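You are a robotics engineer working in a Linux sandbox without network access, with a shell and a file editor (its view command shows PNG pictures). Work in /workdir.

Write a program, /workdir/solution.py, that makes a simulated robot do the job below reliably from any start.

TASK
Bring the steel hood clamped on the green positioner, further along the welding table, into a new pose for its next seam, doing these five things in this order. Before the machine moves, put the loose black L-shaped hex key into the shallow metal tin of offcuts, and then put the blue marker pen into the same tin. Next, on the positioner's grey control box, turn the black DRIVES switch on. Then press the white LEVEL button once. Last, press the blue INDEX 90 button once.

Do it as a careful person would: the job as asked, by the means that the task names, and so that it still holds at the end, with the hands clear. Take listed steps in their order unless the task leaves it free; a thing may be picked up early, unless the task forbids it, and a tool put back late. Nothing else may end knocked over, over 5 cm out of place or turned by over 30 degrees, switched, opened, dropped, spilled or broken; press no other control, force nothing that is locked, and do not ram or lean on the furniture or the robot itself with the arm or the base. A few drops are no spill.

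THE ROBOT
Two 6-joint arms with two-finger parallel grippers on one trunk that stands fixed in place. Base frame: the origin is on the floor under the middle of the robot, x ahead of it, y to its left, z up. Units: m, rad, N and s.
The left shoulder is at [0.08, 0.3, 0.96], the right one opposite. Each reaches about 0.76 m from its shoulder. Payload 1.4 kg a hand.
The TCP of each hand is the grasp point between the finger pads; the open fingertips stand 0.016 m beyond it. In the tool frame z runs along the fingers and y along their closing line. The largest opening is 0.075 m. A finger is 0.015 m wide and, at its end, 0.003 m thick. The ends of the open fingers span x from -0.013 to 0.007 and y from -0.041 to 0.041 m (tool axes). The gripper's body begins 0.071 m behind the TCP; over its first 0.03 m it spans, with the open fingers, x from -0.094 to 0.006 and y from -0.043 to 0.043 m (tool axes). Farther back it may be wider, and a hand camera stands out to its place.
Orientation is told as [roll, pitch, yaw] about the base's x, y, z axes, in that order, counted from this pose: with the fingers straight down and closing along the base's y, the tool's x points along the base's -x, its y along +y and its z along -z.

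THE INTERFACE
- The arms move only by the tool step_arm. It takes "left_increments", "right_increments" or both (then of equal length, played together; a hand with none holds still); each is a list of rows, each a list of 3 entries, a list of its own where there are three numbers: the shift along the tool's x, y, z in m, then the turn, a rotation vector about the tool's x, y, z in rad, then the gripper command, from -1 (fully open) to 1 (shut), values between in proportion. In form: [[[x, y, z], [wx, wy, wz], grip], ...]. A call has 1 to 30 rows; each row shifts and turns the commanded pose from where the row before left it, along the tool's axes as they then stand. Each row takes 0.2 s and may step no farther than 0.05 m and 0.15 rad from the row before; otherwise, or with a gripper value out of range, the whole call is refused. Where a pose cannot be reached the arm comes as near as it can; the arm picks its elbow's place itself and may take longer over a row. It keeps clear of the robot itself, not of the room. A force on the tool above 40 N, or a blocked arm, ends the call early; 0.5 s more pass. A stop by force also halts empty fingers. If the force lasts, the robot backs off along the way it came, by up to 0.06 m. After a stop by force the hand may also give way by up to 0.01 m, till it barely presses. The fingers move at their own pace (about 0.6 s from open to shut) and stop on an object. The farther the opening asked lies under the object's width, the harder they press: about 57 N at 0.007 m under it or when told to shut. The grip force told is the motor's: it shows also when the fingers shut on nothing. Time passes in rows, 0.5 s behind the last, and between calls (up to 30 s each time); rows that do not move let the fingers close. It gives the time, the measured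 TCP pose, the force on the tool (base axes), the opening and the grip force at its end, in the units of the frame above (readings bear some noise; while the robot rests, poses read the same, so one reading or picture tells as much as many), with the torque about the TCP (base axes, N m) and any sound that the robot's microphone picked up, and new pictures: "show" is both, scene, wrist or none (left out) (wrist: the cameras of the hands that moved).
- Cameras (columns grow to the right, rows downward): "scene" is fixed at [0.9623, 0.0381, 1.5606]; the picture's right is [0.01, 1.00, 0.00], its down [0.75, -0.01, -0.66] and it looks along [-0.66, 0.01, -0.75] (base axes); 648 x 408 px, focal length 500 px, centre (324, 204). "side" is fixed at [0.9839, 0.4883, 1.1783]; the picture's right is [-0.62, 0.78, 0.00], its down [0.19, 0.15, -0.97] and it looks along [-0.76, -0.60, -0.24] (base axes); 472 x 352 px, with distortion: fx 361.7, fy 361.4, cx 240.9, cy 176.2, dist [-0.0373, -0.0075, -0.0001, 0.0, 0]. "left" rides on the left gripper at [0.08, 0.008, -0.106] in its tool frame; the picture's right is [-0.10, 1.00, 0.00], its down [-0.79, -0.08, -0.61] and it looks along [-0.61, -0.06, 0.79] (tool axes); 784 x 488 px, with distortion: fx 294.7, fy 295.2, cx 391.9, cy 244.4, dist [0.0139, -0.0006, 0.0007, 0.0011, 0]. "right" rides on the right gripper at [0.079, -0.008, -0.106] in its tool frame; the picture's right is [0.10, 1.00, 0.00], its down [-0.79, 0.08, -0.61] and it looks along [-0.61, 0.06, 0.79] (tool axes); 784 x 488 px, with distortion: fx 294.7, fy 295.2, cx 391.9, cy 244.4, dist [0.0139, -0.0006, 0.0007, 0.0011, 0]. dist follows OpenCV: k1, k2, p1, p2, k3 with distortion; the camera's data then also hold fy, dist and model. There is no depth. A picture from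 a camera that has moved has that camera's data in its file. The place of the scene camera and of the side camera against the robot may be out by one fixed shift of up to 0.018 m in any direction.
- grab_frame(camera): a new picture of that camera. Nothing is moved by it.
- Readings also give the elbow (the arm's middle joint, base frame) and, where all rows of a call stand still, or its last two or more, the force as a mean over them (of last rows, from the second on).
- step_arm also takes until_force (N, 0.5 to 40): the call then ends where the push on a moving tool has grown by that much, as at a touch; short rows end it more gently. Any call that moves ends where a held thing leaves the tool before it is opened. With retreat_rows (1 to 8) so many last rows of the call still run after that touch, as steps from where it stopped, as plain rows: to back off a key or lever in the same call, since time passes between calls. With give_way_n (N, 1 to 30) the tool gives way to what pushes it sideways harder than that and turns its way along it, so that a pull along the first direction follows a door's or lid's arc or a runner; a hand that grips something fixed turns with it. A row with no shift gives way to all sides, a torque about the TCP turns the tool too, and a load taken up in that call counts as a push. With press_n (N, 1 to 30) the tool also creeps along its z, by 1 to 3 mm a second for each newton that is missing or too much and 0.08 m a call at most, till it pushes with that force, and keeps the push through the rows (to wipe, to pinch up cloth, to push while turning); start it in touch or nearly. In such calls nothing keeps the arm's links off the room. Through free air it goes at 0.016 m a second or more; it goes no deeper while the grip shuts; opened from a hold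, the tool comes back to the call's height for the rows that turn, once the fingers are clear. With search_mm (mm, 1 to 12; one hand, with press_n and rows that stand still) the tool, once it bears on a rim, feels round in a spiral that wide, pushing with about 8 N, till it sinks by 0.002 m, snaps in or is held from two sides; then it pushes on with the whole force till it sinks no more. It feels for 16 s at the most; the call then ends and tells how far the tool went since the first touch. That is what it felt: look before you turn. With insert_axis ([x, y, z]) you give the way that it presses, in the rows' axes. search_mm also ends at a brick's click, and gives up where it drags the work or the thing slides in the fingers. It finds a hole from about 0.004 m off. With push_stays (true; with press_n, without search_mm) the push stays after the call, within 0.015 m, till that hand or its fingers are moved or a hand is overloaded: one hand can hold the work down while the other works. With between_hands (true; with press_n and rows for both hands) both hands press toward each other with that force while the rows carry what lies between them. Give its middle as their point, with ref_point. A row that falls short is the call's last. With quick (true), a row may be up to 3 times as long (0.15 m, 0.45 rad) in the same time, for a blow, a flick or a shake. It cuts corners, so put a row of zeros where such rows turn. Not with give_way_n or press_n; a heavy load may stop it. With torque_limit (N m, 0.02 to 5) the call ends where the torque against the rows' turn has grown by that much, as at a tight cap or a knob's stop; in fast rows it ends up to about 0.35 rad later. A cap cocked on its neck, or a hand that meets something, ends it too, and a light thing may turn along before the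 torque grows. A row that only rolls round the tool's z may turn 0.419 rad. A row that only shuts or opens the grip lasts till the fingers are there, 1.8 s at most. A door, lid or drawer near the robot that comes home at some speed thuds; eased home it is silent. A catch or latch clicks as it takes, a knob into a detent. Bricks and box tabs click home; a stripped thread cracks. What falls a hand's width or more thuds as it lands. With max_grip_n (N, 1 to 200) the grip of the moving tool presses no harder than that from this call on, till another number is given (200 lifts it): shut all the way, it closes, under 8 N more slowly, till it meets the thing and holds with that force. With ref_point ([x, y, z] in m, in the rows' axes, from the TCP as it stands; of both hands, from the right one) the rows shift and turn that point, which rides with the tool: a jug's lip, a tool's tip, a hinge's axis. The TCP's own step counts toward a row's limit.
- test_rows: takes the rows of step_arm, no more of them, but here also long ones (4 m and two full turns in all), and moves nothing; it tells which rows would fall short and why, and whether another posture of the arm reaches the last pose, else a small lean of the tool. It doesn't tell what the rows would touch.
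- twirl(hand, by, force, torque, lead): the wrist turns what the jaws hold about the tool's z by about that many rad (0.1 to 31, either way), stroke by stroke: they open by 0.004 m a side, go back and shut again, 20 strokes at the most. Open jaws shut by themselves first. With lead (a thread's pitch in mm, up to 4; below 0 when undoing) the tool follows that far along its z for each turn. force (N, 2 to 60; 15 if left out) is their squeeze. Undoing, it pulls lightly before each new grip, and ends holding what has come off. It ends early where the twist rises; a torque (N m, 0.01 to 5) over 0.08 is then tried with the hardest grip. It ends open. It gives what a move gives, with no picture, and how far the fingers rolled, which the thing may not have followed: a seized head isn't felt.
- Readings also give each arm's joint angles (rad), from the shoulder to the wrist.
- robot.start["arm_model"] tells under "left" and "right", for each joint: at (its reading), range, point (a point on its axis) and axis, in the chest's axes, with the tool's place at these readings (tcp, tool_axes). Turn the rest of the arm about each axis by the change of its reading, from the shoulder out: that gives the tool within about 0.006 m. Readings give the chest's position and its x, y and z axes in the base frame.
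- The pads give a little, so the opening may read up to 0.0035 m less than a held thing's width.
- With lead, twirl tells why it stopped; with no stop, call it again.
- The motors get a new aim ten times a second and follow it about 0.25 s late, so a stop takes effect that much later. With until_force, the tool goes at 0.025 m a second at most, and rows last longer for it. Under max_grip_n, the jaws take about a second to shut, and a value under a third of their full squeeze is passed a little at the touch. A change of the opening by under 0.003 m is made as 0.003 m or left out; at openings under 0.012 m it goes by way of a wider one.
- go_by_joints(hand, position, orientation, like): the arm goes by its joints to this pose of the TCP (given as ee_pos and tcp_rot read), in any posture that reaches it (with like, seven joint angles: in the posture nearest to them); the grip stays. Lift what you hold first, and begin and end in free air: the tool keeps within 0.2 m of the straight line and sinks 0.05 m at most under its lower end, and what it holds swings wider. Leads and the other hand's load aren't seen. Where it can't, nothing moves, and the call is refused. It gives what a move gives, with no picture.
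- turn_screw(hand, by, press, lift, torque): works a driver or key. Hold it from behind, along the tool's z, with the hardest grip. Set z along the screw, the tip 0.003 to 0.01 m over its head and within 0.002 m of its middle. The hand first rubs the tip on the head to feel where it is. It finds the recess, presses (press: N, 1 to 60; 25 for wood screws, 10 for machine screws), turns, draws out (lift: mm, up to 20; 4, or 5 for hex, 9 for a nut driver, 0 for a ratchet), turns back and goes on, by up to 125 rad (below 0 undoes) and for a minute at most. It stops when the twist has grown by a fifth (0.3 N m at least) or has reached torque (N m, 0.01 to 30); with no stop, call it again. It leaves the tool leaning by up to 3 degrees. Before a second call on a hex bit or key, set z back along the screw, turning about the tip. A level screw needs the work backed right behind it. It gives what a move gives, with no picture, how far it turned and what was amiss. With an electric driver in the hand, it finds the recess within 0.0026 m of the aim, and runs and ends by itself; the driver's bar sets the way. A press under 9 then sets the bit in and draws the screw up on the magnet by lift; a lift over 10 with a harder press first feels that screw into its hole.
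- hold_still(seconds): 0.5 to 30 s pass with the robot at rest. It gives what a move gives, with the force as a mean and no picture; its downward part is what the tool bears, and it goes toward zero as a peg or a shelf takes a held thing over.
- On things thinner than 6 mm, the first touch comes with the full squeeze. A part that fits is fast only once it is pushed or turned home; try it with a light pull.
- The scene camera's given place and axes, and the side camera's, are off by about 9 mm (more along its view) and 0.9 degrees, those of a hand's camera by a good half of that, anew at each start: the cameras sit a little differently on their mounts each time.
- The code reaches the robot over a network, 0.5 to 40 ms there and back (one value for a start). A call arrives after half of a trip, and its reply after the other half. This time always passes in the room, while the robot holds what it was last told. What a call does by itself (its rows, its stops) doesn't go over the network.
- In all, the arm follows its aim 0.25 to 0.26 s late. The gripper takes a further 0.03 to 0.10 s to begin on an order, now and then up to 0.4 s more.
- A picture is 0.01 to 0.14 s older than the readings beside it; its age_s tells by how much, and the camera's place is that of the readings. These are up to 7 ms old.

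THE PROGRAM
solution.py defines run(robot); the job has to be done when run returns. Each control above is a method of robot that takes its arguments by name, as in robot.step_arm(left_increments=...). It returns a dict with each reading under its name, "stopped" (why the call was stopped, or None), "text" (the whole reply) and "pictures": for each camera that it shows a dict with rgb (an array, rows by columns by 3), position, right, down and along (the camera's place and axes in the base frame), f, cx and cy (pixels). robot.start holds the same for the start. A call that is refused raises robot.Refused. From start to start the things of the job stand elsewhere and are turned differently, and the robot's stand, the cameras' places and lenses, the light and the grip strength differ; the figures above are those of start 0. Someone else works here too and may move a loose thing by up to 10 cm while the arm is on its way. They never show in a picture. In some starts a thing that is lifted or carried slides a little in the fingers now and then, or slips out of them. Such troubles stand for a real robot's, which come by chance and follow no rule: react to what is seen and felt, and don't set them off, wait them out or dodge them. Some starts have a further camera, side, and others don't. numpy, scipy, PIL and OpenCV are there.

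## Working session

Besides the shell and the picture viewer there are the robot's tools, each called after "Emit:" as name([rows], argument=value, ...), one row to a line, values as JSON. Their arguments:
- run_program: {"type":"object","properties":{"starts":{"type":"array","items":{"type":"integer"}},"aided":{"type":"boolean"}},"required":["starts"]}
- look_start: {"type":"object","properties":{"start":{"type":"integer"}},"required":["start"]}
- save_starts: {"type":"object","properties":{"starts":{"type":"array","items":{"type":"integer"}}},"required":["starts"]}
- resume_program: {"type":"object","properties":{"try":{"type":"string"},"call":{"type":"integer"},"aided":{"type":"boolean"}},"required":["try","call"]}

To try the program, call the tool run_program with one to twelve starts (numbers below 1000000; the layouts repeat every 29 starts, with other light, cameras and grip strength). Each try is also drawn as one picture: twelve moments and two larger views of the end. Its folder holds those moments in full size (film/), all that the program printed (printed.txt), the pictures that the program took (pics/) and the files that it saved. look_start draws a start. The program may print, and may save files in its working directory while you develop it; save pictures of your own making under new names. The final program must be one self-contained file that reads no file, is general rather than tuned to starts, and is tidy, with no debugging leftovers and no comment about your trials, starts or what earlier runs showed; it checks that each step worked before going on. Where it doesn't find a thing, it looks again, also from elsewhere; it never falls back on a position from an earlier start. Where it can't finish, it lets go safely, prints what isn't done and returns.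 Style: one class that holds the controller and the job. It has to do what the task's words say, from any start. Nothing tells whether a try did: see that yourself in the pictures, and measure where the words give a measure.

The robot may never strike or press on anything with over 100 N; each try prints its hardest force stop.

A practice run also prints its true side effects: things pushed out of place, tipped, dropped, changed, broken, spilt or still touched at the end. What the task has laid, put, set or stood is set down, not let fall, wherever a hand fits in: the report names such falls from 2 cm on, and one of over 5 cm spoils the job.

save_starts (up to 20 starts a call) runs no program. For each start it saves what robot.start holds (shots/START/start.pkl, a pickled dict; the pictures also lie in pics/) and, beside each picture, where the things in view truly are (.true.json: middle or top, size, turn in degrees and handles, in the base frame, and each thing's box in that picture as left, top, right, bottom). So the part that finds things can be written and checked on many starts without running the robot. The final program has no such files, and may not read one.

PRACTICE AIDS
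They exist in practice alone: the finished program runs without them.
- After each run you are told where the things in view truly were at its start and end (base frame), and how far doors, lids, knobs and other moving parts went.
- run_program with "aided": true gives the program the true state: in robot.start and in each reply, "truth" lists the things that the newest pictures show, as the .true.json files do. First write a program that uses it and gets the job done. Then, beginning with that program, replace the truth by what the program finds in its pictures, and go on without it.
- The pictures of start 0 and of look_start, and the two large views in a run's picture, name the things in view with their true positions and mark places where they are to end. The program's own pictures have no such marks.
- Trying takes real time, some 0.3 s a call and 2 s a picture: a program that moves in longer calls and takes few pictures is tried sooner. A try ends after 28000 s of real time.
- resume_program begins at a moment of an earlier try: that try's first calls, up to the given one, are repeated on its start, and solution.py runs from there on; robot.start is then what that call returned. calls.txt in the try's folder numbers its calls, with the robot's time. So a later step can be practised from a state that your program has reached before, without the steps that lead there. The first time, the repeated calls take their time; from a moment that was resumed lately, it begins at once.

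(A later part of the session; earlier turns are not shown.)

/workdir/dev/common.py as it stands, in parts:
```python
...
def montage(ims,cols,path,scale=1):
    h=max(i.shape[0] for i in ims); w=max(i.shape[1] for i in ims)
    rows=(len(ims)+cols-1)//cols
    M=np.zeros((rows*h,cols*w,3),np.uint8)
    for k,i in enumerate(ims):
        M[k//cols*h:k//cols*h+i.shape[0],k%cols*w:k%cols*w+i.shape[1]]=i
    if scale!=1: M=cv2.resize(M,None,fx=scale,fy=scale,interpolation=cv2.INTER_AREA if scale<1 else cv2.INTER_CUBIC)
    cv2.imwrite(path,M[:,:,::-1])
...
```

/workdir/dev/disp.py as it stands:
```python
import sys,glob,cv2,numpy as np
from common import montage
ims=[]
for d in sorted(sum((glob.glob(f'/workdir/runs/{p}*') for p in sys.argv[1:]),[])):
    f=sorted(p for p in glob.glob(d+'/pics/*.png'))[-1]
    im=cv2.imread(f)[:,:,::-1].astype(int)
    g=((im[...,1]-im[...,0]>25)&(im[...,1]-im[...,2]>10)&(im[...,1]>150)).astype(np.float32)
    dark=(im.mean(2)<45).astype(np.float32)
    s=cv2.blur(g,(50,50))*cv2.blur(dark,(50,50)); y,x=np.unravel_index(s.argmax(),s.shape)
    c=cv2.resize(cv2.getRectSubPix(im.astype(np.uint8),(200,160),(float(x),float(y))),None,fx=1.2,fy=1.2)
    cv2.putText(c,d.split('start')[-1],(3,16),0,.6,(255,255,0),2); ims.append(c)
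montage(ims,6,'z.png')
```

Emit:
run_program(starts=[340563,994908,159176,415002,683554,51631,76954,862168,562913,99702,384452,612097])

```text
start 340563: the program ran to its end; ended at 232 s after 159 calls; force stops 0; side effects: none; picture: runs/028_start340563/film.png
truly, at the start (base frame, m): hex key middle [0.327, -0.246, 0.802], turned 142.0 degrees; offcut tin middle [0.346, -0.052, 0.822], turned 118.0 degrees; marker pen middle [0.387, 0.23, 0.809], turned 45.0 degrees; drives switch middle [0.726, -0.086, 0.875], turned to 0.0 degrees (shut 0.0, open 90.0); LEVEL button middle [0.646, -0.077, 0.871], slid to -0.0 (shut 0.0, open 0.004); INDEX 90 button middle [0.646, -0.17, 0.871], slid to -0.0 (shut 0.0, open 0.004); steel offcut middle [0.343, -0.087, 0.807], turned 109.0 degrees; steel offcut middle [0.379, -0.064, 0.807], turned 111.0 degrees; TURN button middle [0.646, -0.307, 0.871], slid to -0.0 (shut 0.0, open 0.004); TILT - button middle [0.646, -0.262, 0.871], slid to -0.0 (shut 0.0, open 0.004); pliers middle [0.652, 0.283, 0.808], turned 12.0 degrees; TILT + button middle [0.646, -0.216, 0.871], slid to -0.0 (shut 0.0, open 0.004); steel offcut middle [0.313, -0.04, 0.807], turned 142.0 degrees; steel offcut middle [0.349, -0.017, 0.807], turned 99.0 degrees; WELD POS button middle [0.646, -0.123, 0.871], slid to -0.0 (shut 0.0, open 0.004); red emergency stop button middle [0.737, -0.292, 0.893], slid to 0.0 (shut 0.0, open 0.008)
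truly, at the end (base frame, m): hex key middle [0.346, -0.053, 0.812], turned 137.0 degrees; offcut tin middle [0.346, -0.052, 0.822], turned 118.0 degrees; marker pen middle [0.346, -0.057, 0.822], turned -32.0 degrees; drives switch middle [0.726, -0.086, 0.875], turned to 90.0 degrees (shut 0.0, open 90.0); LEVEL button middle [0.646, -0.077, 0.871], slid to -0.0 (shut 0.0, open 0.004); INDEX 90 button middle [0.646, -0.17, 0.871], slid to -0.0 (shut 0.0, open 0.004); steel offcut middle [0.343, -0.086, 0.807], turned 109.0 degrees; TURN button middle [0.646, -0.307, 0.871], slid to -0.0 (shut 0.0, open 0.004); steel offcut middle [0.379, -0.064, 0.807], turned 111.0 degrees; TILT - button middle [0.646, -0.262, 0.871], slid to -0.0 (shut 0.0, open 0.004); pliers middle [0.652, 0.283, 0.808], turned 12.0 degrees; steel offcut middle [0.313, -0.04, 0.807], turned 142.0 degrees
truly, parts that move: drives switch turns from 0 (shut) to 90 (open) degrees: 0 at the start, 0 to 90 on the way, 90 at the end; LEVEL button slides from 0 (shut) to 4 (open) mm: -0 at the start, -0 to 4 on the way, -0 at the end; INDEX 90 button slides from 0 (shut) to 4 (open) mm: -0 at the start, -0 to 4 on the way, -0 at the end; TURN button slides from 0 (shut) to 4 (open) mm: -0 at the start, -0 to -0 on the way, -0 at the end; TILT - button slides from 0 (shut) to 4 (open) mm: -0 at the start, -0 to -0 on the way, -0 at the end; TILT + button slides from 0 (shut) to 4 (open) mm: -0 at the start, -0 to -0 on the way, -0 at the end; WELD POS button slides from 0 (shut) to 4 (open) mm: -0 at the start, -0 to -0 on the way, -0 at the end; red emergency stop button slides from 0 (shut) to 8 (open) mm: 0 at the start, 0 to 0 on the way, 0 at the end
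Setback: the marker lies otherwise than planned for.
All five steps are done.

start 994908: the program ran to its end; ended at 281 s after 169 calls; force stops 0; side effects: none; picture: runs/028_start994908/film.png
truly, at the start (base frame, m): hex key middle [0.538, 0.02, 0.802], turned -39.0 degrees; offcut tin middle [0.348, 0.183, 0.822], turned -4.0 degrees; marker pen middle [0.408, 0.293, 0.809], turned 165.0 degrees; drives switch middle [0.726, 0.114, 0.875], turned to 0.0 degrees (shut 0.0, open 90.0); LEVEL button middle [0.646, 0.123, 0.871], slid to -0.0 (shut 0.0, open 0.004); INDEX 90 button middle [0.646, 0.03, 0.871], slid to -0.0 (shut 0.0, open 0.004); steel offcut middle [0.375, 0.205, 0.807], turned 20.0 degrees; steel offcut middle [0.32, 0.203, 0.807], turned -13.0 degrees; steel offcut middle [0.376, 0.163, 0.807], turned -23.0 degrees; steel offcut middle [0.321, 0.161, 0.807], turned -11.0 degrees; pliers middle [0.652, 0.483, 0.808], turned 12.0 degrees; TURN button middle [0.646, -0.107, 0.871], slid to -0.0 (shut 0.0, open 0.004); WELD POS button middle [0.646, 0.077, 0.871], slid to -0.0 (shut 0.0, open 0.004); TILT - button middle [0.646, -0.063, 0.871], slid to -0.0 (shut 0.0, open 0.004); TILT + button middle [0.646, -0.016, 0.871], slid to -0.0 (shut 0.0, open 0.004); red emergency stop button middle [0.737, -0.092, 0.893], slid to 0.0 (shut 0.0, open 0.008)
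truly, at the end (base frame, m): hex key middle [0.344, 0.186, 0.812], turned -34.0 degrees; offcut tin middle [0.348, 0.183, 0.822], turned -4.0 degrees; marker pen middle [0.349, 0.184, 0.822], turned 145.0 degrees; drives switch middle [0.726, 0.114, 0.875], turned to 90.0 degrees (shut 0.0, open 90.0); LEVEL button middle [0.646, 0.123, 0.871], slid to -0.0 (shut 0.0, open 0.004); INDEX 90 button middle [0.646, 0.03, 0.871], slid to -0.0 (shut 0.0, open 0.004); steel offcut middle [0.32, 0.203, 0.807], turned -13.0 degrees; steel offcut middle [0.375, 0.205, 0.807], turned 20.0 degrees; steel offcut middle [0.321, 0.161, 0.807], turned -11.0 degrees; pliers middle [0.652, 0.483, 0.808], turned 12.0 degrees
truly, parts that move: drives switch turns from 0 (shut) to 90 (open) degrees: 0 at the start, 0 to 90 on the way, 90 at the end; LEVEL button slides from 0 (shut) to 4 (open) mm: -0 at the start, -0 to 4 on the way, -0 at the end; INDEX 90 button slides from 0 (shut) to 4 (open) mm: -0 at the start, -0 to 4 on the way, -0 at the end; TURN button slides from 0 (shut) to 4 (open) mm: -0 at the start, -0 to -0 on the way, -0 at the end; WELD POS button slides from 0 (shut) to 4 (open) mm: -0 at the start, -0 to -0 on the way, -0 at the end; TILT - button slides from 0 (shut) to 4 (open) mm: -0 at the start, -0 to -0 on the way, -0 at the end; TILT + button slides from 0 (shut) to 4 (open) mm: -0 at the start, -0 to -0 on the way, -0 at the end; red emergency stop button slides from 0 (shut) to 8 (open) mm: 0 at the start, 0 to 0 on the way, 0 at the end
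All five steps are done.

start 159176: the program ran to its end; ended at 231 s after 150 calls; force stops 0; side effects: none; picture: runs/028_start159176/film.png
truly, at the start (base frame, m): hex key middle [0.309, -0.275, 0.802], turned 49.0 degrees; offcut tin middle [0.444, -0.046, 0.822], turned 78.0 degrees; marker pen middle [0.372, 0.219, 0.809], turned -118.0 degrees; drives switch middle [0.676, -0.086, 0.875], turned to 0.0 degrees (shut 0.0, open 90.0); LEVEL button middle [0.596, -0.077, 0.871], slid to -0.0 (shut 0.0, open 0.004); INDEX 90 button middle [0.596, -0.17, 0.871], slid to -0.0 (shut 0.0, open 0.004); TURN button middle [0.596, -0.307, 0.871], slid to -0.0 (shut 0.0, open 0.004); TILT - button middle [0.596, -0.262, 0.871], slid to -0.0 (shut 0.0, open 0.004); pliers middle [0.602, 0.283, 0.808], turned 12.0 degrees; TILT + button middle [0.596, -0.216, 0.871], slid to -0.0 (shut 0.0, open 0.004); steel offcut middle [0.42, -0.071, 0.807], turned 68.0 degrees; steel offcut middle [0.461, -0.076, 0.807], turned 71.0 degrees; WELD POS button middle [0.596, -0.123, 0.871], slid to -0.0 (shut 0.0, open 0.004); red emergency stop button middle [0.687, -0.292, 0.893], slid to 0.0 (shut 0.0, open 0.008); steel offcut middle [0.427, -0.016, 0.807], turned 102.0 degrees; steel offcut middle [0.468, -0.021, 0.807], turned 58.0 degrees
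truly, at the end (base frame, m): hex key middle [0.441, -0.055, 0.812], turned 92.0 degrees; offcut tin middle [0.444, -0.046, 0.822], turned 78.0 degrees; marker pen middle [0.44, -0.047, 0.822], turned -133.0 degrees; drives switch middle [0.676, -0.086, 0.875], turned to 90.0 degrees (shut 0.0, open 90.0); LEVEL button middle [0.596, -0.077, 0.871], slid to -0.0 (shut 0.0, open 0.004); INDEX 90 button middle [0.596, -0.17, 0.871], slid to -0.0 (shut 0.0, open 0.004); TURN button middle [0.596, -0.307, 0.871], slid to -0.0 (shut 0.0, open 0.004); TILT - button middle [0.596, -0.262, 0.871], slid to -0.0 (shut 0.0, open 0.004); pliers middle [0.602, 0.283, 0.808], turned 12.0 degrees; TILT + button middle [0.596, -0.216, 0.871], slid to -0.0 (shut 0.0, open 0.004); copper gas nozzle middle [0.618, 0.607, 0.817], turned -135.0 degrees; steel offcut middle [0.42, -0.071, 0.807], turned 68.0 degrees; steel offcut middle [0.461, -0.076, 0.807], turned 71.0 degrees; red emergency stop button middle [0.687, -0.292, 0.893], slid to 0.0 (shut 0.0, open 0.008)
truly, parts that move: drives switch turns from 0 (shut) to 90 (open) degrees: 0 at the start, 0 to 90 on the way, 90 at the end; LEVEL button slides from 0 (shut) to 4 (open) mm: -0 at the start, -0 to 4 on the way, -0 at the end; INDEX 90 button slides from 0 (shut) to 4 (open) mm: -0 at the start, -0 to 4 on the way, -0 at the end; TURN button slides from 0 (shut) to 4 (open) mm: -0 at the start, -0 to -0 on the way, -0 at the end; TILT - button slides from 0 (shut) to 4 (open) mm: -0 at the start, -0 to -0 on the way, -0 at the end; TILT + button slides from 0 (shut) to 4 (open) mm: -0 at the start, -0 to -0 on the way, -0 at the end; WELD POS button slides from 0 (shut) to 4 (open) mm: -0 at the start, -0 to -0 on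 the way, -0 at the end; red emergency stop button slides from 0 (shut) to 8 (open) mm: 0 at the start, 0 to 0 on the way, 0 at the end
All five steps are done.

start 415002: the program ran to its end; ended at 270 s after 157 calls; force stops 0; side effects: none; picture: runs/028_start415002/film.png
truly, at the start (base frame, m): hex key middle [0.293, -0.028, 0.802], turned -131.0 degrees; offcut tin middle [0.316, 0.139, 0.822], turned -22.0 degrees; marker pen middle [0.434, 0.244, 0.809], turned -83.0 degrees; drives switch middle [0.676, 0.014, 0.875], turned to 0.0 degrees (shut 0.0, open 90.0); LEVEL button middle [0.596, 0.023, 0.871], slid to -0.0 (shut 0.0, open 0.004); INDEX 90 button middle [0.596, -0.07, 0.871], slid to -0.0 (shut 0.0, open 0.004); steel offcut middle [0.348, 0.151, 0.807], turned 2.0 degrees; steel offcut middle [0.296, 0.167, 0.807], turned -31.0 degrees; steel offcut middle [0.336, 0.111, 0.807], turned -42.0 degrees; steel offcut middle [0.284, 0.127, 0.807], turned -29.0 degrees; TURN button middle [0.596, -0.207, 0.871], slid to -0.0 (shut 0.0, open 0.004); pliers middle [0.602, 0.383, 0.808], turned 12.0 degrees; TILT - button middle [0.596, -0.163, 0.871], slid to -0.0 (shut 0.0, open 0.004); TILT + button middle [0.596, -0.116, 0.871], slid to -0.0 (shut 0.0, open 0.004); WELD POS button middle [0.596, -0.023, 0.871], slid to -0.0 (shut 0.0, open 0.004); wire brush middle [0.7, 0.5, 0.82], turned 3.0 degrees
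truly, at the end (base frame, m): hex key middle [0.315, 0.141, 0.812], turned -52.0 degrees; offcut tin middle [0.316, 0.139, 0.822], turned -22.0 degrees; marker pen middle [0.316, 0.137, 0.822], turned -53.0 degrees; drives switch middle [0.676, 0.014, 0.875], turned to 89.8 degrees (shut 0.0, open 90.0); LEVEL button middle [0.596, 0.023, 0.871], slid to -0.0 (shut 0.0, open 0.004); INDEX 90 button middle [0.596, -0.07, 0.871], slid to -0.0 (shut 0.0, open 0.004); steel offcut middle [0.296, 0.167, 0.807], turned -31.0 degrees; steel offcut middle [0.348, 0.151, 0.807], turned 2.0 degrees; steel offcut middle [0.284, 0.127, 0.807], turned -29.0 degrees; pliers middle [0.602, 0.383, 0.808], turned 12.0 degrees; TURN button middle [0.596, -0.207, 0.871], slid to -0.0 (shut 0.0, open 0.004)
truly, parts that move: drives switch turns from 0 (shut) to 90 (open) degrees: 0 at the start, 0 to 89.9 on the way, 89.8 at the end; LEVEL button slides from 0 (shut) to 4 (open) mm: -0 at the start, -0 to 4 on the way, -0 at the end; INDEX 90 button slides from 0 (shut) to 4 (open) mm: -0 at the start, -0 to 4 on the way, -0 at the end; TURN button slides from 0 (shut) to 4 (open) mm: -0 at the start, -0 to -0 on the way, -0 at the end; TILT - button slides from 0 (shut) to 4 (open) mm: -0 at the start, -0 to -0 on the way, -0 at the end; TILT + button slides from 0 (shut) to 4 (open) mm: -0 at the start, -0 to -0 on the way, -0 at the end; WELD POS button slides from 0 (shut) to 4 (open) mm: -0 at the start, -0 to -0 on the way, -0 at the end; red emergency stop button slides from 0 (shut) to 8 (open) mm: 0 at the start, 0 to 0 on the way, 0 at the end
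All five steps are done.

start 683554: the program ran to its end; ended at 216 s after 143 calls; force stops 0; side effects: none; picture: runs/028_start683554/film.png
truly, at the start (base frame, m): hex key middle [0.309, -0.275, 0.802], turned 49.0 degrees; offcut tin middle [0.444, -0.046, 0.822], turned 78.0 degrees; marker pen middle [0.372, 0.219, 0.809], turned -118.0 degrees; drives switch middle [0.676, -0.086, 0.875], turned to 0.0 degrees (shut 0.0, open 90.0); LEVEL button middle [0.596, -0.077, 0.871], slid to -0.0 (shut 0.0, open 0.004); INDEX 90 button middle [0.596, -0.17, 0.871], slid to -0.0 (shut 0.0, open 0.004); TURN button middle [0.596, -0.307, 0.871], slid to -0.0 (shut 0.0, open 0.004); TILT - button middle [0.596, -0.262, 0.871], slid to -0.0 (shut 0.0, open 0.004); pliers middle [0.602, 0.283, 0.808], turned 12.0 degrees; TILT + button middle [0.596, -0.216, 0.871], slid to -0.0 (shut 0.0, open 0.004); steel offcut middle [0.42, -0.071, 0.807], turned 68.0 degrees; steel offcut middle [0.461, -0.076, 0.807], turned 71.0 degrees; WELD POS button middle [0.596, -0.123, 0.871], slid to -0.0 (shut 0.0, open 0.004); red emergency stop button middle [0.687, -0.292, 0.893], slid to 0.0 (shut 0.0, open 0.008); steel offcut middle [0.427, -0.016, 0.807], turned 102.0 degrees; steel offcut middle [0.468, -0.021, 0.807], turned 58.0 degrees
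truly, at the end (base frame, m): hex key middle [0.442, -0.057, 0.812], turned 77.0 degrees; offcut tin middle [0.444, -0.046, 0.822], turned 78.0 degrees; marker pen middle [0.44, -0.044, 0.821], turned -132.0 degrees; drives switch middle [0.676, -0.086, 0.875], turned to 90.0 degrees (shut 0.0, open 90.0); LEVEL button middle [0.596, -0.077, 0.871], slid to -0.0 (shut 0.0, open 0.004); INDEX 90 button middle [0.596, -0.17, 0.871], slid to -0.0 (shut 0.0, open 0.004); TURN button middle [0.596, -0.307, 0.871], slid to -0.0 (shut 0.0, open 0.004); TILT - button middle [0.596, -0.262, 0.871], slid to -0.0 (shut 0.0, open 0.004); pliers middle [0.602, 0.283, 0.808], turned 12.0 degrees; TILT + button middle [0.596, -0.216, 0.871], slid to -0.0 (shut 0.0, open 0.004); steel offcut middle [0.42, -0.071, 0.807], turned 68.0 degrees
truly, parts that move: drives switch turns from 0 (shut) to 90 (open) degrees: 0 at the start, 0 to 90 on the way, 90 at the end; LEVEL button slides from 0 (shut) to 4 (open) mm: -0 at the start, -0 to 4 on the way, -0 at the end; INDEX 90 button slides from 0 (shut) to 4 (open) mm: -0 at the start, -0 to 4 on the way, -0 at the end; TURN button slides from 0 (shut) to 4 (open) mm: -0 at the start, -0 to -0 on the way, -0 at the end; TILT - button slides from 0 (shut) to 4 (open) mm: -0 at the start, -0 to -0 on the way, -0 at the end; TILT + button slides from 0 (shut) to 4 (open) mm: -0 at the start, -0 to -0 on the way, -0 at the end; WELD POS button slides from 0 (shut) to 4 (open) mm: -0 at the start, -0 to -0 on the way, -0 at the end; red emergency stop button slides from 0 (shut) to 8 (open) mm: 0 at the start, 0 to 0 on the way, 0 at the end
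All five steps are done.

start 51631: the program ran to its end; ended at 219 s after 143 calls; force stops 0; side effects: none; picture: runs/028_start51631/film.png
truly, at the start (base frame, m): hex key middle [0.317, -0.229, 0.802], turned 108.0 degrees; offcut tin middle [0.389, 0.017, 0.822], turned -131.0 degrees; marker pen middle [0.405, 0.242, 0.809], turned 4.0 degrees; drives switch middle [0.676, -0.086, 0.875], turned to 0.0 degrees (shut 0.0, open 90.0); LEVEL button middle [0.596, -0.077, 0.871], slid to -0.0 (shut 0.0, open 0.004); INDEX 90 button middle [0.596, -0.17, 0.871], slid to -0.0 (shut 0.0, open 0.004); TURN button middle [0.596, -0.307, 0.871], slid to -0.0 (shut 0.0, open 0.004); TILT - button middle [0.596, -0.262, 0.871], slid to -0.0 (shut 0.0, open 0.004); pliers middle [0.602, 0.283, 0.808], turned 12.0 degrees; TILT + button middle [0.596, -0.216, 0.871], slid to -0.0 (shut 0.0, open 0.004); steel offcut middle [0.388, 0.052, 0.807], turned -138.0 degrees; WELD POS button middle [0.596, -0.123, 0.871], slid to -0.0 (shut 0.0, open 0.004); steel offcut middle [0.422, 0.027, 0.807], turned -141.0 degrees; red emergency stop button middle [0.687, -0.292, 0.893], slid to 0.0 (shut 0.0, open 0.008); steel offcut middle [0.39, -0.018, 0.807], turned -107.0 degrees; steel offcut middle [0.356, 0.007, 0.807], turned -151.0 degrees
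truly, at the end (base frame, m): hex key middle [0.378, 0.007, 0.812], turned 34.0 degrees; offcut tin middle [0.389, 0.017, 0.822], turned -131.0 degrees; marker pen middle [0.393, 0.015, 0.822], turned 17.0 degrees; drives switch middle [0.676, -0.086, 0.875], turned to 90.0 degrees (shut 0.0, open 90.0); LEVEL button middle [0.596, -0.077, 0.871], slid to -0.0 (shut 0.0, open 0.004); INDEX 90 button middle [0.596, -0.17, 0.871], slid to -0.0 (shut 0.0, open 0.004); TURN button middle [0.596, -0.307, 0.871], slid to -0.0 (shut 0.0, open 0.004); pliers middle [0.602, 0.283, 0.808], turned 12.0 degrees; TILT - button middle [0.596, -0.262, 0.871], slid to -0.0 (shut 0.0, open 0.004); copper gas nozzle middle [0.618, 0.607, 0.817], turned -135.0 degrees; TILT + button middle [0.596, -0.216, 0.871], slid to -0.0 (shut 0.0, open 0.004); steel offcut middle [0.388, 0.052, 0.807], turned -138.0 degrees
truly, parts that move: drives switch turns from 0 (shut) to 90 (open) degrees: 0 at the start, 0 to 90 on the way, 90 at the end; LEVEL button slides from 0 (shut) to 4 (open) mm: -0 at the start, -0 to 4 on the way, -0 at the end; INDEX 90 button slides from 0 (shut) to 4 (open) mm: -0 at the start, -0 to 4 on the way, -0 at the end; TURN button slides from 0 (shut) to 4 (open) mm: -0 at the start, -0 to -0 on the way, -0 at the end; TILT - button slides from 0 (shut) to 4 (open) mm: -0 at the start, -0 to -0 on the way, -0 at the end; TILT + button slides from 0 (shut) to 4 (open) mm: -0 at the start, -0 to -0 on the way, -0 at the end; WELD POS button slides from 0 (shut) to 4 (open) mm: -0 at the start, -0 to -0 on the way, -0 at the end; red emergency stop button slides from 0 (shut) to 8 (open) mm: 0 at the start, 0 to 0 on the way, 0 at the end
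All five steps are done.

start 76954: the program ran to its end; ended at 287 s after 186 calls; force stops 0; side effects: none; picture: runs/028_start76954/film.png
truly, at the start (base frame, m): hex key middle [0.422, -0.116, 0.802], turned 25.0 degrees; offcut tin middle [0.405, 0.049, 0.822], turned -122.0 degrees; marker pen middle [0.538, 0.193, 0.809], turned 99.0 degrees; drives switch middle [0.726, 0.014, 0.875], turned to 0.0 degrees (shut 0.0, open 90.0); LEVEL button middle [0.646, 0.023, 0.871], slid to -0.0 (shut 0.0, open 0.004); INDEX 90 button middle [0.646, -0.07, 0.871], slid to -0.0 (shut 0.0, open 0.004); steel offcut middle [0.399, 0.083, 0.807], turned -129.0 degrees; steel offcut middle [0.436, 0.064, 0.807], turned -131.0 degrees; TURN button middle [0.646, -0.207, 0.871], slid to -0.0 (shut 0.0, open 0.004); pliers middle [0.652, 0.383, 0.808], turned 12.0 degrees; steel offcut middle [0.374, 0.034, 0.807], turned -141.0 degrees; TILT - button middle [0.646, -0.163, 0.871], slid to -0.0 (shut 0.0, open 0.004); steel offcut middle [0.411, 0.015, 0.807], turned -98.0 degrees; TILT + button middle [0.646, -0.116, 0.871], slid to -0.0 (shut 0.0, open 0.004); red emergency stop button middle [0.737, -0.192, 0.893], slid to 0.0 (shut 0.0, open 0.008); WELD POS button middle [0.646, -0.023, 0.871], slid to -0.0 (shut 0.0, open 0.004)
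truly, at the end (base frame, m): hex key middle [0.403, 0.047, 0.812], turned 27.0 degrees; offcut tin middle [0.405, 0.049, 0.822], turned -122.0 degrees; marker pen middle [0.407, 0.048, 0.823], turned 88.0 degrees; drives switch middle [0.726, 0.014, 0.875], turned to 89.5 degrees (shut 0.0, open 90.0); LEVEL button middle [0.646, 0.023, 0.871], slid to -0.0 (shut 0.0, open 0.004); INDEX 90 button middle [0.646, -0.07, 0.871], slid to -0.0 (shut 0.0, open 0.004); pliers middle [0.652, 0.383, 0.808], turned 12.0 degrees; steel offcut middle [0.399, 0.083, 0.807], turned -129.0 degrees; steel offcut middle [0.436, 0.064, 0.807], turned -131.0 degrees; steel offcut middle [0.374, 0.034, 0.807], turned -141.0 degrees
truly, parts that move: drives switch turns from 0 (shut) to 90 (open) degrees: 0 at the start, 0 to 90 on the way, 89.5 at the end; LEVEL button slides from 0 (shut) to 4 (open) mm: -0 at the start, -0 to 4 on the way, -0 at the end; INDEX 90 button slides from 0 (shut) to 4 (open) mm: -0 at the start, -0 to 4 on the way, -0 at the end; TURN button slides from 0 (shut) to 4 (open) mm: -0 at the start, -0 to -0 on the way, -0 at the end; TILT - button slides from 0 (shut) to 4 (open) mm: -0 at the start, -0 to -0 on the way, -0 at the end; TILT + button slides from 0 (shut) to 4 (open) mm: -0 at the start, -0 to -0 on the way, -0 at the end; red emergency stop button slides from 0 (shut) to 8 (open) mm: 0 at the start, 0 to 0 on the way, 0 at the end; WELD POS button slides from 0 (shut) to 4 (open) mm: -0 at the start, -0 to -0 on the way, -0 at the end
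Setback: the right arm stopped early (stopped in row 1 (right hand): the held thing left the tool; the commanded pose is now the measured one).
Setback: the key is not in the fingers.
All five steps are done.

start 862168: the program ran to its end; ended at 225 s after 158 calls; force stops 0; side effects: none; picture: runs/028_start862168/film.png
truly, at the start (base frame, m): hex key middle [0.457, -0.292, 0.802], turned -70.0 degrees; offcut tin middle [0.425, -0.045, 0.822], turned -49.0 degrees; marker pen middle [0.488, 0.135, 0.809], turned -62.0 degrees; drives switch middle [0.676, -0.086, 0.875], turned to 0.0 degrees (shut 0.0, open 90.0); LEVEL button middle [0.596, -0.077, 0.871], slid to -0.0 (shut 0.0, open 0.004); INDEX 90 button middle [0.596, -0.17, 0.871], slid to -0.0 (shut 0.0, open 0.004); pliers middle [0.602, 0.283, 0.808], turned 12.0 degrees; steel offcut middle [0.42, -0.011, 0.807], turned -59.0 degrees; wire brush middle [0.7, 0.4, 0.82], turned 3.0 degrees; steel offcut middle [0.391, -0.041, 0.807], turned -56.0 degrees; steel offcut middle [0.459, -0.049, 0.807], turned -25.0 degrees; copper gas nozzle middle [0.618, 0.607, 0.817], turned -135.0 degrees; steel offcut middle [0.43, -0.079, 0.807], turned -69.0 degrees; steel test piece middle [0.795, 0.25, 0.822], turned -93.0 degrees; TURN button middle [0.596, -0.307, 0.871], slid to -0.0 (shut 0.0, open 0.004); TILT - button middle [0.596, -0.262, 0.871], slid to -0.0 (shut 0.0, open 0.004)
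truly, at the end (base frame, m): hex key middle [0.425, -0.042, 0.809], turned -62.0 degrees; offcut tin middle [0.425, -0.045, 0.822], turned -49.0 degrees; marker pen middle [0.424, -0.051, 0.823], turned -80.0 degrees; drives switch middle [0.676, -0.086, 0.875], turned to 90.0 degrees (shut 0.0, open 90.0); LEVEL button middle [0.596, -0.077, 0.871], slid to -0.0 (shut 0.0, open 0.004); INDEX 90 button middle [0.596, -0.17, 0.871], slid to -0.0 (shut 0.0, open 0.004); TURN button middle [0.596, -0.307, 0.871], slid to -0.0 (shut 0.0, open 0.004); pliers middle [0.602, 0.283, 0.808], turned 12.0 degrees; TILT - button middle [0.596, -0.262, 0.871], slid to -0.0 (shut 0.0, open 0.004); copper gas nozzle middle [0.618, 0.607, 0.817], turned -135.0 degrees; TILT + button middle [0.596, -0.216, 0.871], slid to -0.0 (shut 0.0, open 0.004); steel offcut middle [0.43, -0.079, 0.807], turned -69.0 degrees
truly, parts that move: drives switch turns from 0 (shut) to 90 (open) degrees: 0 at the start, 0 to 90 on the way, 90 at the end; LEVEL button slides from 0 (shut) to 4 (open) mm: -0 at the start, -0 to 4 on the way, -0 at the end; INDEX 90 button slides from 0 (shut) to 4 (open) mm: -0 at the start, -0 to 4 on the way, -0 at the end; TURN button slides from 0 (shut) to 4 (open) mm: -0 at the start, -0 to -0 on the way, -0 at the end; TILT - button slides from 0 (shut) to 4 (open) mm: -0 at the start, -0 to -0 on the way, -0 at the end; TILT + button slides from 0 (shut) to 4 (open) mm: -0 at the start, -0 to -0 on the way, -0 at the end; WELD POS button slides from 0 (shut) to 4 (open) mm: -0 at the start, -0 to -0 on the way, -0 at the end; red emergency stop button slides from 0 (shut) to 8 (open) mm: 0 at the start, 0 to 0 on the way, 0 at the end
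All five steps are done.

start 562913: the program ran to its end; ended at 231 s after 161 calls; force stops 0; side effects: none; picture: runs/028_start562913/film.png
truly, at the start (base frame, m): hex key middle [0.315, -0.19, 0.802], turned 14.0 degrees; offcut tin middle [0.491, 0.017, 0.824], turned -179.0 degrees; marker pen middle [0.467, 0.139, 0.809], turned 146.0 degrees; drives switch middle [0.626, -0.086, 0.875], turned to 0.0 degrees (shut 0.0, open 90.0); LEVEL button middle [0.546, -0.077, 0.871], slid to -0.0 (shut 0.0, open 0.004); INDEX 90 button middle [0.546, -0.17, 0.871], slid to -0.0 (shut 0.0, open 0.004); TURN button middle [0.546, -0.307, 0.871], slid to -0.0 (shut 0.0, open 0.004); TILT - button middle [0.546, -0.262, 0.871], slid to -0.0 (shut 0.0, open 0.004); pliers middle [0.552, 0.283, 0.808], turned 12.0 degrees; TILT + button middle [0.546, -0.216, 0.871], slid to -0.0 (shut 0.0, open 0.004); WELD POS button middle [0.546, -0.123, 0.871], slid to -0.0 (shut 0.0, open 0.004); red emergency stop button middle [0.637, -0.292, 0.893], slid to 0.0 (shut 0.0, open 0.008); steel offcut middle [0.461, 0.034, 0.808], turned 162.0 degrees; steel offcut middle [0.516, 0.04, 0.808], turned 174.0 degrees; steel offcut middle [0.466, -0.008, 0.809], turned -155.0 degrees; wire brush middle [0.65, 0.4, 0.82], turned 3.0 degrees
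truly, at the end (base frame, m): hex key middle [0.49, 0.017, 0.814], turned -13.0 degrees; offcut tin middle [0.491, 0.016, 0.824], turned -179.0 degrees; marker pen middle [0.493, 0.018, 0.823], turned 150.0 degrees; drives switch middle [0.626, -0.086, 0.875], turned to 90.0 degrees (shut 0.0, open 90.0); LEVEL button middle [0.546, -0.077, 0.871], slid to -0.0 (shut 0.0, open 0.004); INDEX 90 button middle [0.546, -0.17, 0.871], slid to -0.0 (shut 0.0, open 0.004); TURN button middle [0.546, -0.307, 0.871], slid to -0.0 (shut 0.0, open 0.004); TILT - button middle [0.546, -0.262, 0.871], slid to -0.0 (shut 0.0, open 0.004); pliers middle [0.552, 0.283, 0.808], turned 12.0 degrees; TILT + button middle [0.546, -0.216, 0.871], slid to -0.0 (shut 0.0, open 0.004); red emergency stop button middle [0.637, -0.292, 0.893], slid to 0.0 (shut 0.0, open 0.008); WELD POS button middle [0.546, -0.123, 0.871], slid to -0.0 (shut 0.0, open 0.004); wire brush middle [0.65, 0.4, 0.82], turned 3.0 degrees
truly, parts that move: drives switch turns from 0 (shut) to 90 (open) degrees: 0 at the start, 0 to 90 on the way, 90 at the end; LEVEL button slides from 0 (shut) to 4 (open) mm: -0 at the start, -0 to 4 on the way, -0 at the end; INDEX 90 button slides from 0 (shut) to 4 (open) mm: -0 at the start, -0 to 4 on the way, -0 at the end; TURN button slides from 0 (shut) to 4 (open) mm: -0 at the start, -0 to -0 on the way, -0 at the end; TILT - button slides from 0 (shut) to 4 (open) mm: -0 at the start, -0 to -0 on the way, -0 at the end; TILT + button slides from 0 (shut) to 4 (open) mm: -0 at the start, -0 to -0 on the way, -0 at the end; WELD POS button slides from 0 (shut) to 4 (open) mm: -0 at the start, -0 to -0 on the way, -0 at the end; red emergency stop button slides from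 0 (shut) to 8 (open) mm: 0 at the start, 0 to 0 on the way, 0 at the end
All five steps are done.

start 99702: the program ran to its end; ended at 266 s after 154 calls; force stops 0; side effects: none; picture: runs/028_start99702/film.png
truly, at the start (base frame, m): hex key middle [0.342, -0.185, 0.802], turned -116.0 degrees; offcut tin middle [0.333, 0.056, 0.822], turned -3.0 degrees; marker pen middle [0.439, 0.252, 0.809], turned -3.0 degrees; drives switch middle [0.676, 0.014, 0.875], turned to 0.0 degrees (shut 0.0, open 90.0); LEVEL button middle [0.596, 0.023, 0.871], slid to -0.0 (shut 0.0, open 0.004); INDEX 90 button middle [0.596, -0.07, 0.871], slid to -0.0 (shut 0.0, open 0.004); TURN button middle [0.596, -0.207, 0.871], slid to -0.0 (shut 0.0, open 0.004); pliers middle [0.602, 0.383, 0.808], turned 12.0 degrees; steel offcut middle [0.36, 0.078, 0.807], turned 21.0 degrees; TILT - button middle [0.596, -0.163, 0.871], slid to -0.0 (shut 0.0, open 0.004); steel offcut middle [0.305, 0.076, 0.807], turned -12.0 degrees; TILT + button middle [0.596, -0.116, 0.871], slid to -0.0 (shut 0.0, open 0.004); steel offcut middle [0.361, 0.036, 0.807], turned -23.0 degrees; steel offcut middle [0.306, 0.034, 0.807], turned -10.0 degrees; red emergency stop button middle [0.687, -0.192, 0.893], slid to 0.0 (shut 0.0, open 0.008); WELD POS button middle [0.596, -0.023, 0.871], slid to -0.0 (shut 0.0, open 0.004)
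truly, at the end (base frame, m): hex key middle [0.332, 0.054, 0.81], turned 178.0 degrees; offcut tin middle [0.333, 0.056, 0.822], turned -3.0 degrees; marker pen middle [0.338, 0.05, 0.821], turned 26.0 degrees; drives switch middle [0.676, 0.014, 0.875], turned to 90.0 degrees (shut 0.0, open 90.0); LEVEL button middle [0.596, 0.023, 0.871], slid to -0.0 (shut 0.0, open 0.004); INDEX 90 button middle [0.596, -0.07, 0.871], slid to -0.0 (shut 0.0, open 0.004); pliers middle [0.602, 0.383, 0.808], turned 12.0 degrees; steel offcut middle [0.305, 0.076, 0.807], turned -12.0 degrees; steel offcut middle [0.36, 0.078, 0.807], turned 21.0 degrees; TURN button middle [0.596, -0.207, 0.871], slid to -0.0 (shut 0.0, open 0.004); steel offcut middle [0.306, 0.034, 0.807], turned -10.0 degrees; steel offcut middle [0.361, 0.036, 0.807], turned -23.0 degrees; TILT - button middle [0.596, -0.163, 0.871], slid to -0.0 (shut 0.0, open 0.004)
truly, parts that move: drives switch turns from 0 (shut) to 90 (open) degrees: 0 at the start, 0 to 90 on the way, 90 at the end; LEVEL button slides from 0 (shut) to 4 (open) mm: -0 at the start, -0 to 4 on the way, -0 at the end; INDEX 90 button slides from 0 (shut) to 4 (open) mm: -0 at the start, -0 to 4 on the way, -0 at the end; TURN button slides from 0 (shut) to 4 (open) mm: -0 at the start, -0 to -0 on the way, -0 at the end; TILT - button slides from 0 (shut) to 4 (open) mm: -0 at the start, -0 to -0 on the way, -0 at the end; TILT + button slides from 0 (shut) to 4 (open) mm: -0 at the start, -0 to -0 on the way, -0 at the end; red emergency stop button slides from 0 (shut) to 8 (open) mm: 0 at the start, 0 to 0 on the way, 0 at the end; WELD POS button slides from 0 (shut) to 4 (open) mm: -0 at the start, -0 to -0 on the way, -0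 at the end
All five steps are done.

start 384452: the program ran to its end; ended at 240 s after 161 calls; force stops 0; side effects: none; picture: runs/028_start384452/film.png
truly, at the start (base frame, m): hex key middle [0.396, -0.283, 0.802], turned -146.0 degrees; offcut tin middle [0.486, -0.022, 0.822], turned 71.0 degrees; marker pen middle [0.39, 0.184, 0.809], turned 149.0 degrees; drives switch middle [0.726, -0.086, 0.875], turned to 0.0 degrees (shut 0.0, open 90.0); LEVEL button middle [0.646, -0.077, 0.871], slid to -0.0 (shut 0.0, open 0.004); INDEX 90 button middle [0.646, -0.17, 0.871], slid to -0.0 (shut 0.0, open 0.004); TURN button middle [0.646, -0.307, 0.871], slid to -0.0 (shut 0.0, open 0.004); TILT - button middle [0.646, -0.262, 0.871], slid to -0.0 (shut 0.0, open 0.004); pliers middle [0.652, 0.283, 0.808], turned 12.0 degrees; TILT + button middle [0.646, -0.216, 0.871], slid to -0.0 (shut 0.0, open 0.004); steel offcut middle [0.459, -0.044, 0.807], turned 62.0 degrees; steel offcut middle [0.5, -0.054, 0.807], turned 64.0 degrees; WELD POS button middle [0.646, -0.123, 0.871], slid to -0.0 (shut 0.0, open 0.004); steel offcut middle [0.472, 0.01, 0.807], turned 95.0 degrees; steel offcut middle [0.513, 0.0, 0.807], turned 52.0 degrees; red emergency stop button middle [0.737, -0.292, 0.893], slid to 0.0 (shut 0.0, open 0.008)
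truly, at the end (base frame, m): hex key middle [0.479, -0.031, 0.81], turned -122.0 degrees; offcut tin middle [0.486, -0.022, 0.822], turned 71.0 degrees; marker pen middle [0.48, -0.024, 0.821], turned 100.0 degrees; drives switch middle [0.726, -0.086, 0.875], turned to 89.5 degrees (shut 0.0, open 90.0); LEVEL button middle [0.646, -0.077, 0.871], slid to -0.0 (shut 0.0, open 0.004); INDEX 90 button middle [0.646, -0.17, 0.871], slid to -0.0 (shut 0.0, open 0.004); TURN button middle [0.646, -0.307, 0.871], slid to -0.0 (shut 0.0, open 0.004); TILT - button middle [0.646, -0.262, 0.871], slid to -0.0 (shut 0.0, open 0.004)
truly, parts that move: drives switch turns from 0 (shut) to 90 (open) degrees: 0 at the start, 0 to 90 on the way, 89.5 at the end; LEVEL button slides from 0 (shut) to 4 (open) mm: -0 at the start, -0 to 4 on the way, -0 at the end; INDEX 90 button slides from 0 (shut) to 4 (open) mm: -0 at the start, -0 to 4 on the way, -0 at the end; TURN button slides from 0 (shut) to 4 (open) mm: -0 at the start, -0 to -0 on the way, -0 at the end; TILT - button slides from 0 (shut) to 4 (open) mm: -0 at the start, -0 to -0 on the way, -0 at the end; TILT + button slides from 0 (shut) to 4 (open) mm: -0 at the start, -0 to -0 on the way, -0 at the end; WELD POS button slides from 0 (shut) to 4 (open) mm: -0 at the start, -0 to -0 on the way, -0 at the end; red emergency stop button slides from 0 (shut) to 8 (open) mm: 0 at the start, 0 to 0 on the way, 0 at the end
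Setback: the right arm stopped early (stopped in row 6 (right hand): the held thing left the tool; the commanded pose is now the measured one).
Setback: the key is not in the fingers.
All five steps are done.

start 612097: the program ran to its end; ended at 260 s after 160 calls; force stops 0; side effects: none; picture: runs/028_start612097/film.png
truly, at the start (base frame, m): hex key middle [0.315, -0.19, 0.802], turned 14.0 degrees; offcut tin middle [0.491, 0.017, 0.824], turned -179.0 degrees; marker pen middle [0.467, 0.139, 0.809], turned 146.0 degrees; drives switch middle [0.626, -0.086, 0.875], turned to 0.0 degrees (shut 0.0, open 90.0); LEVEL button middle [0.546, -0.077, 0.871], slid to -0.0 (shut 0.0, open 0.004); INDEX 90 button middle [0.546, -0.17, 0.871], slid to -0.0 (shut 0.0, open 0.004); TURN button middle [0.546, -0.307, 0.871], slid to -0.0 (shut 0.0, open 0.004); TILT - button middle [0.546, -0.262, 0.871], slid to -0.0 (shut 0.0, open 0.004); pliers middle [0.552, 0.283, 0.808], turned 12.0 degrees; TILT + button middle [0.546, -0.216, 0.871], slid to -0.0 (shut 0.0, open 0.004); WELD POS button middle [0.546, -0.123, 0.871], slid to -0.0 (shut 0.0, open 0.004); red emergency stop button middle [0.637, -0.292, 0.893], slid to 0.0 (shut 0.0, open 0.008); steel offcut middle [0.461, 0.034, 0.808], turned 162.0 degrees; steel offcut middle [0.516, 0.04, 0.808], turned 174.0 degrees; wire brush middle [0.65, 0.4, 0.82], turned 3.0 degrees; steel offcut middle [0.466, -0.008, 0.809], turned -155.0 degrees
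truly, at the end (base frame, m): hex key middle [0.487, 0.019, 0.814], turned -14.0 degrees; offcut tin middle [0.491, 0.016, 0.824], turned -179.0 degrees; marker pen middle [0.492, 0.017, 0.823], turned 150.0 degrees; drives switch middle [0.626, -0.086, 0.875], turned to 90.0 degrees (shut 0.0, open 90.0); LEVEL button middle [0.546, -0.077, 0.871], slid to -0.0 (shut 0.0, open 0.004); INDEX 90 button middle [0.546, -0.17, 0.871], slid to -0.0 (shut 0.0, open 0.004); TURN button middle [0.546, -0.307, 0.871], slid to -0.0 (shut 0.0, open 0.004); TILT - button middle [0.546, -0.262, 0.871], slid to -0.0 (shut 0.0, open 0.004); pliers middle [0.552, 0.283, 0.808], turned 12.0 degrees; TILT + button middle [0.546, -0.216, 0.871], slid to -0.0 (shut 0.0, open 0.004); copper gas nozzle middle [0.568, 0.607, 0.817], turned -135.0 degrees; red emergency stop button middle [0.637, -0.292, 0.893], slid to 0.0 (shut 0.0, open 0.008); WELD POS button middle [0.546, -0.123, 0.871], slid to -0.0 (shut 0.0, open 0.004); wire brush middle [0.65, 0.4, 0.82], turned 3.0 degrees
truly, parts that move: drives switch turns from 0 (shut) to 90 (open) degrees: 0 at the start, 0 to 90 on the way, 90 at the end; LEVEL button slides from 0 (shut) to 4 (open) mm: -0 at the start, -0 to 4 on the way, -0 at the end; INDEX 90 button slides from 0 (shut) to 4 (open) mm: -0 at the start, -0 to 4 on the way, -0 at the end; TURN button slides from 0 (shut) to 4 (open) mm: -0 at the start, -0 to -0 on the way, -0 at the end; TILT - button slides from 0 (shut) to 4 (open) mm: -0 at the start, -0 to -0 on the way, -0 at the end; TILT + button slides from 0 (shut) to 4 (open) mm: -0 at the start, -0 to -0 on the way, -0 at the end; WELD POS button slides from 0 (shut) to 4 (open) mm: -0 at the start,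 -0 to -0 on the way, -0 at the end; red emergency stop button slides from 0 (shut) to 8 (open) mm: 0 at the start, 0 to 0 on the way, 0 at the end
Setback: the key lies otherwise than planned for.
All five steps are done.
```

```bash
cd /workdir/dev; python disp.py 028; cp z.png z2.png; python - <<'E'
import glob,cv2
from common import montage
ims=[]
for s in (76954,384452,340563,612097):
    F=sorted(glob.glob(f'/workdir/runs/028_start{s}/film/*.png'))
    idx={76954:(3,4,5,6,7),384452:(3,4,5,6,7),340563:(0,5,6,7,8),612097:(0,3,4,5,6)}[s]
    for i in idx:
        im=cv2.imread(F[i])[:,:,::-1].copy(); im=cv2.resize(im,(320,200),interpolation=cv2.INTER_AREA)
        cv2.putText(im,f'{s} '+F[i].split('_')[-1][:-4],(3,14),0,.5,(255,255,0),1); ims.append(im)
montage(ims,5,'z.png')
E
md5sum ../solution.py; cmp ../solution.py ../runs/028_start612097/solution.py && echo same
```

```text
6b63db40b9ab4e83b302602b2e7efa0a  ../solution.py
same
```

View /workdir/dev/z2.png

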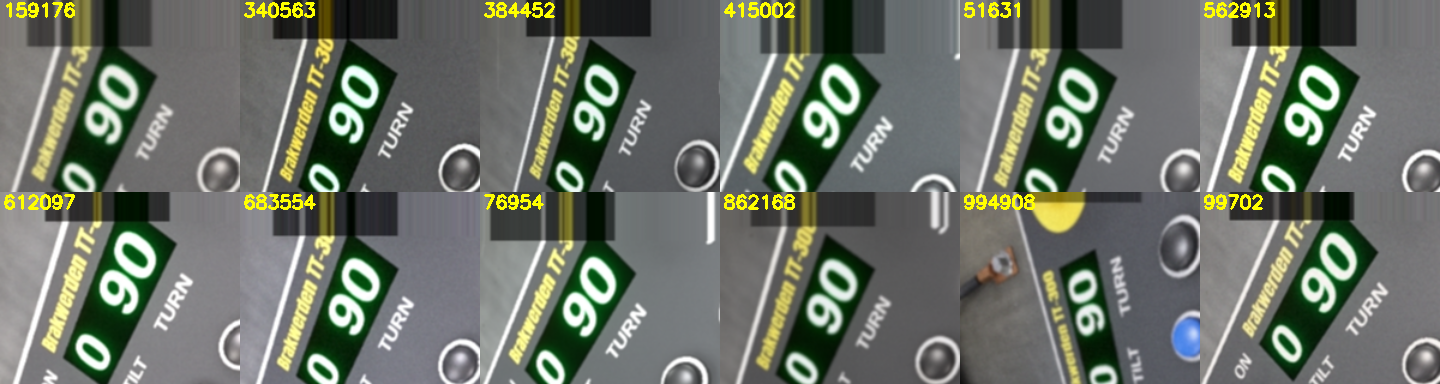

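View /workdir/dev/z.png

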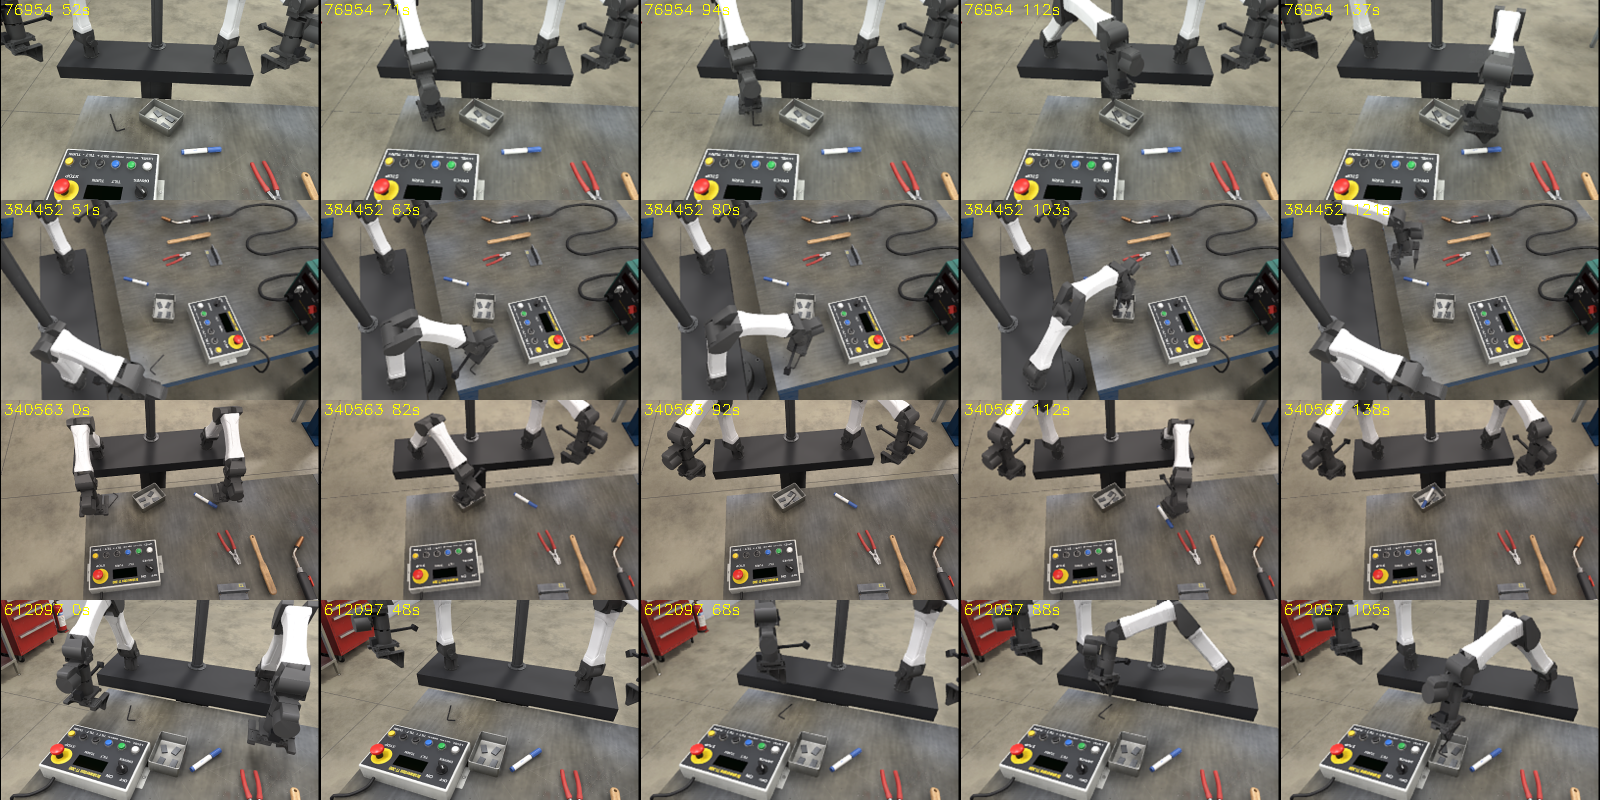

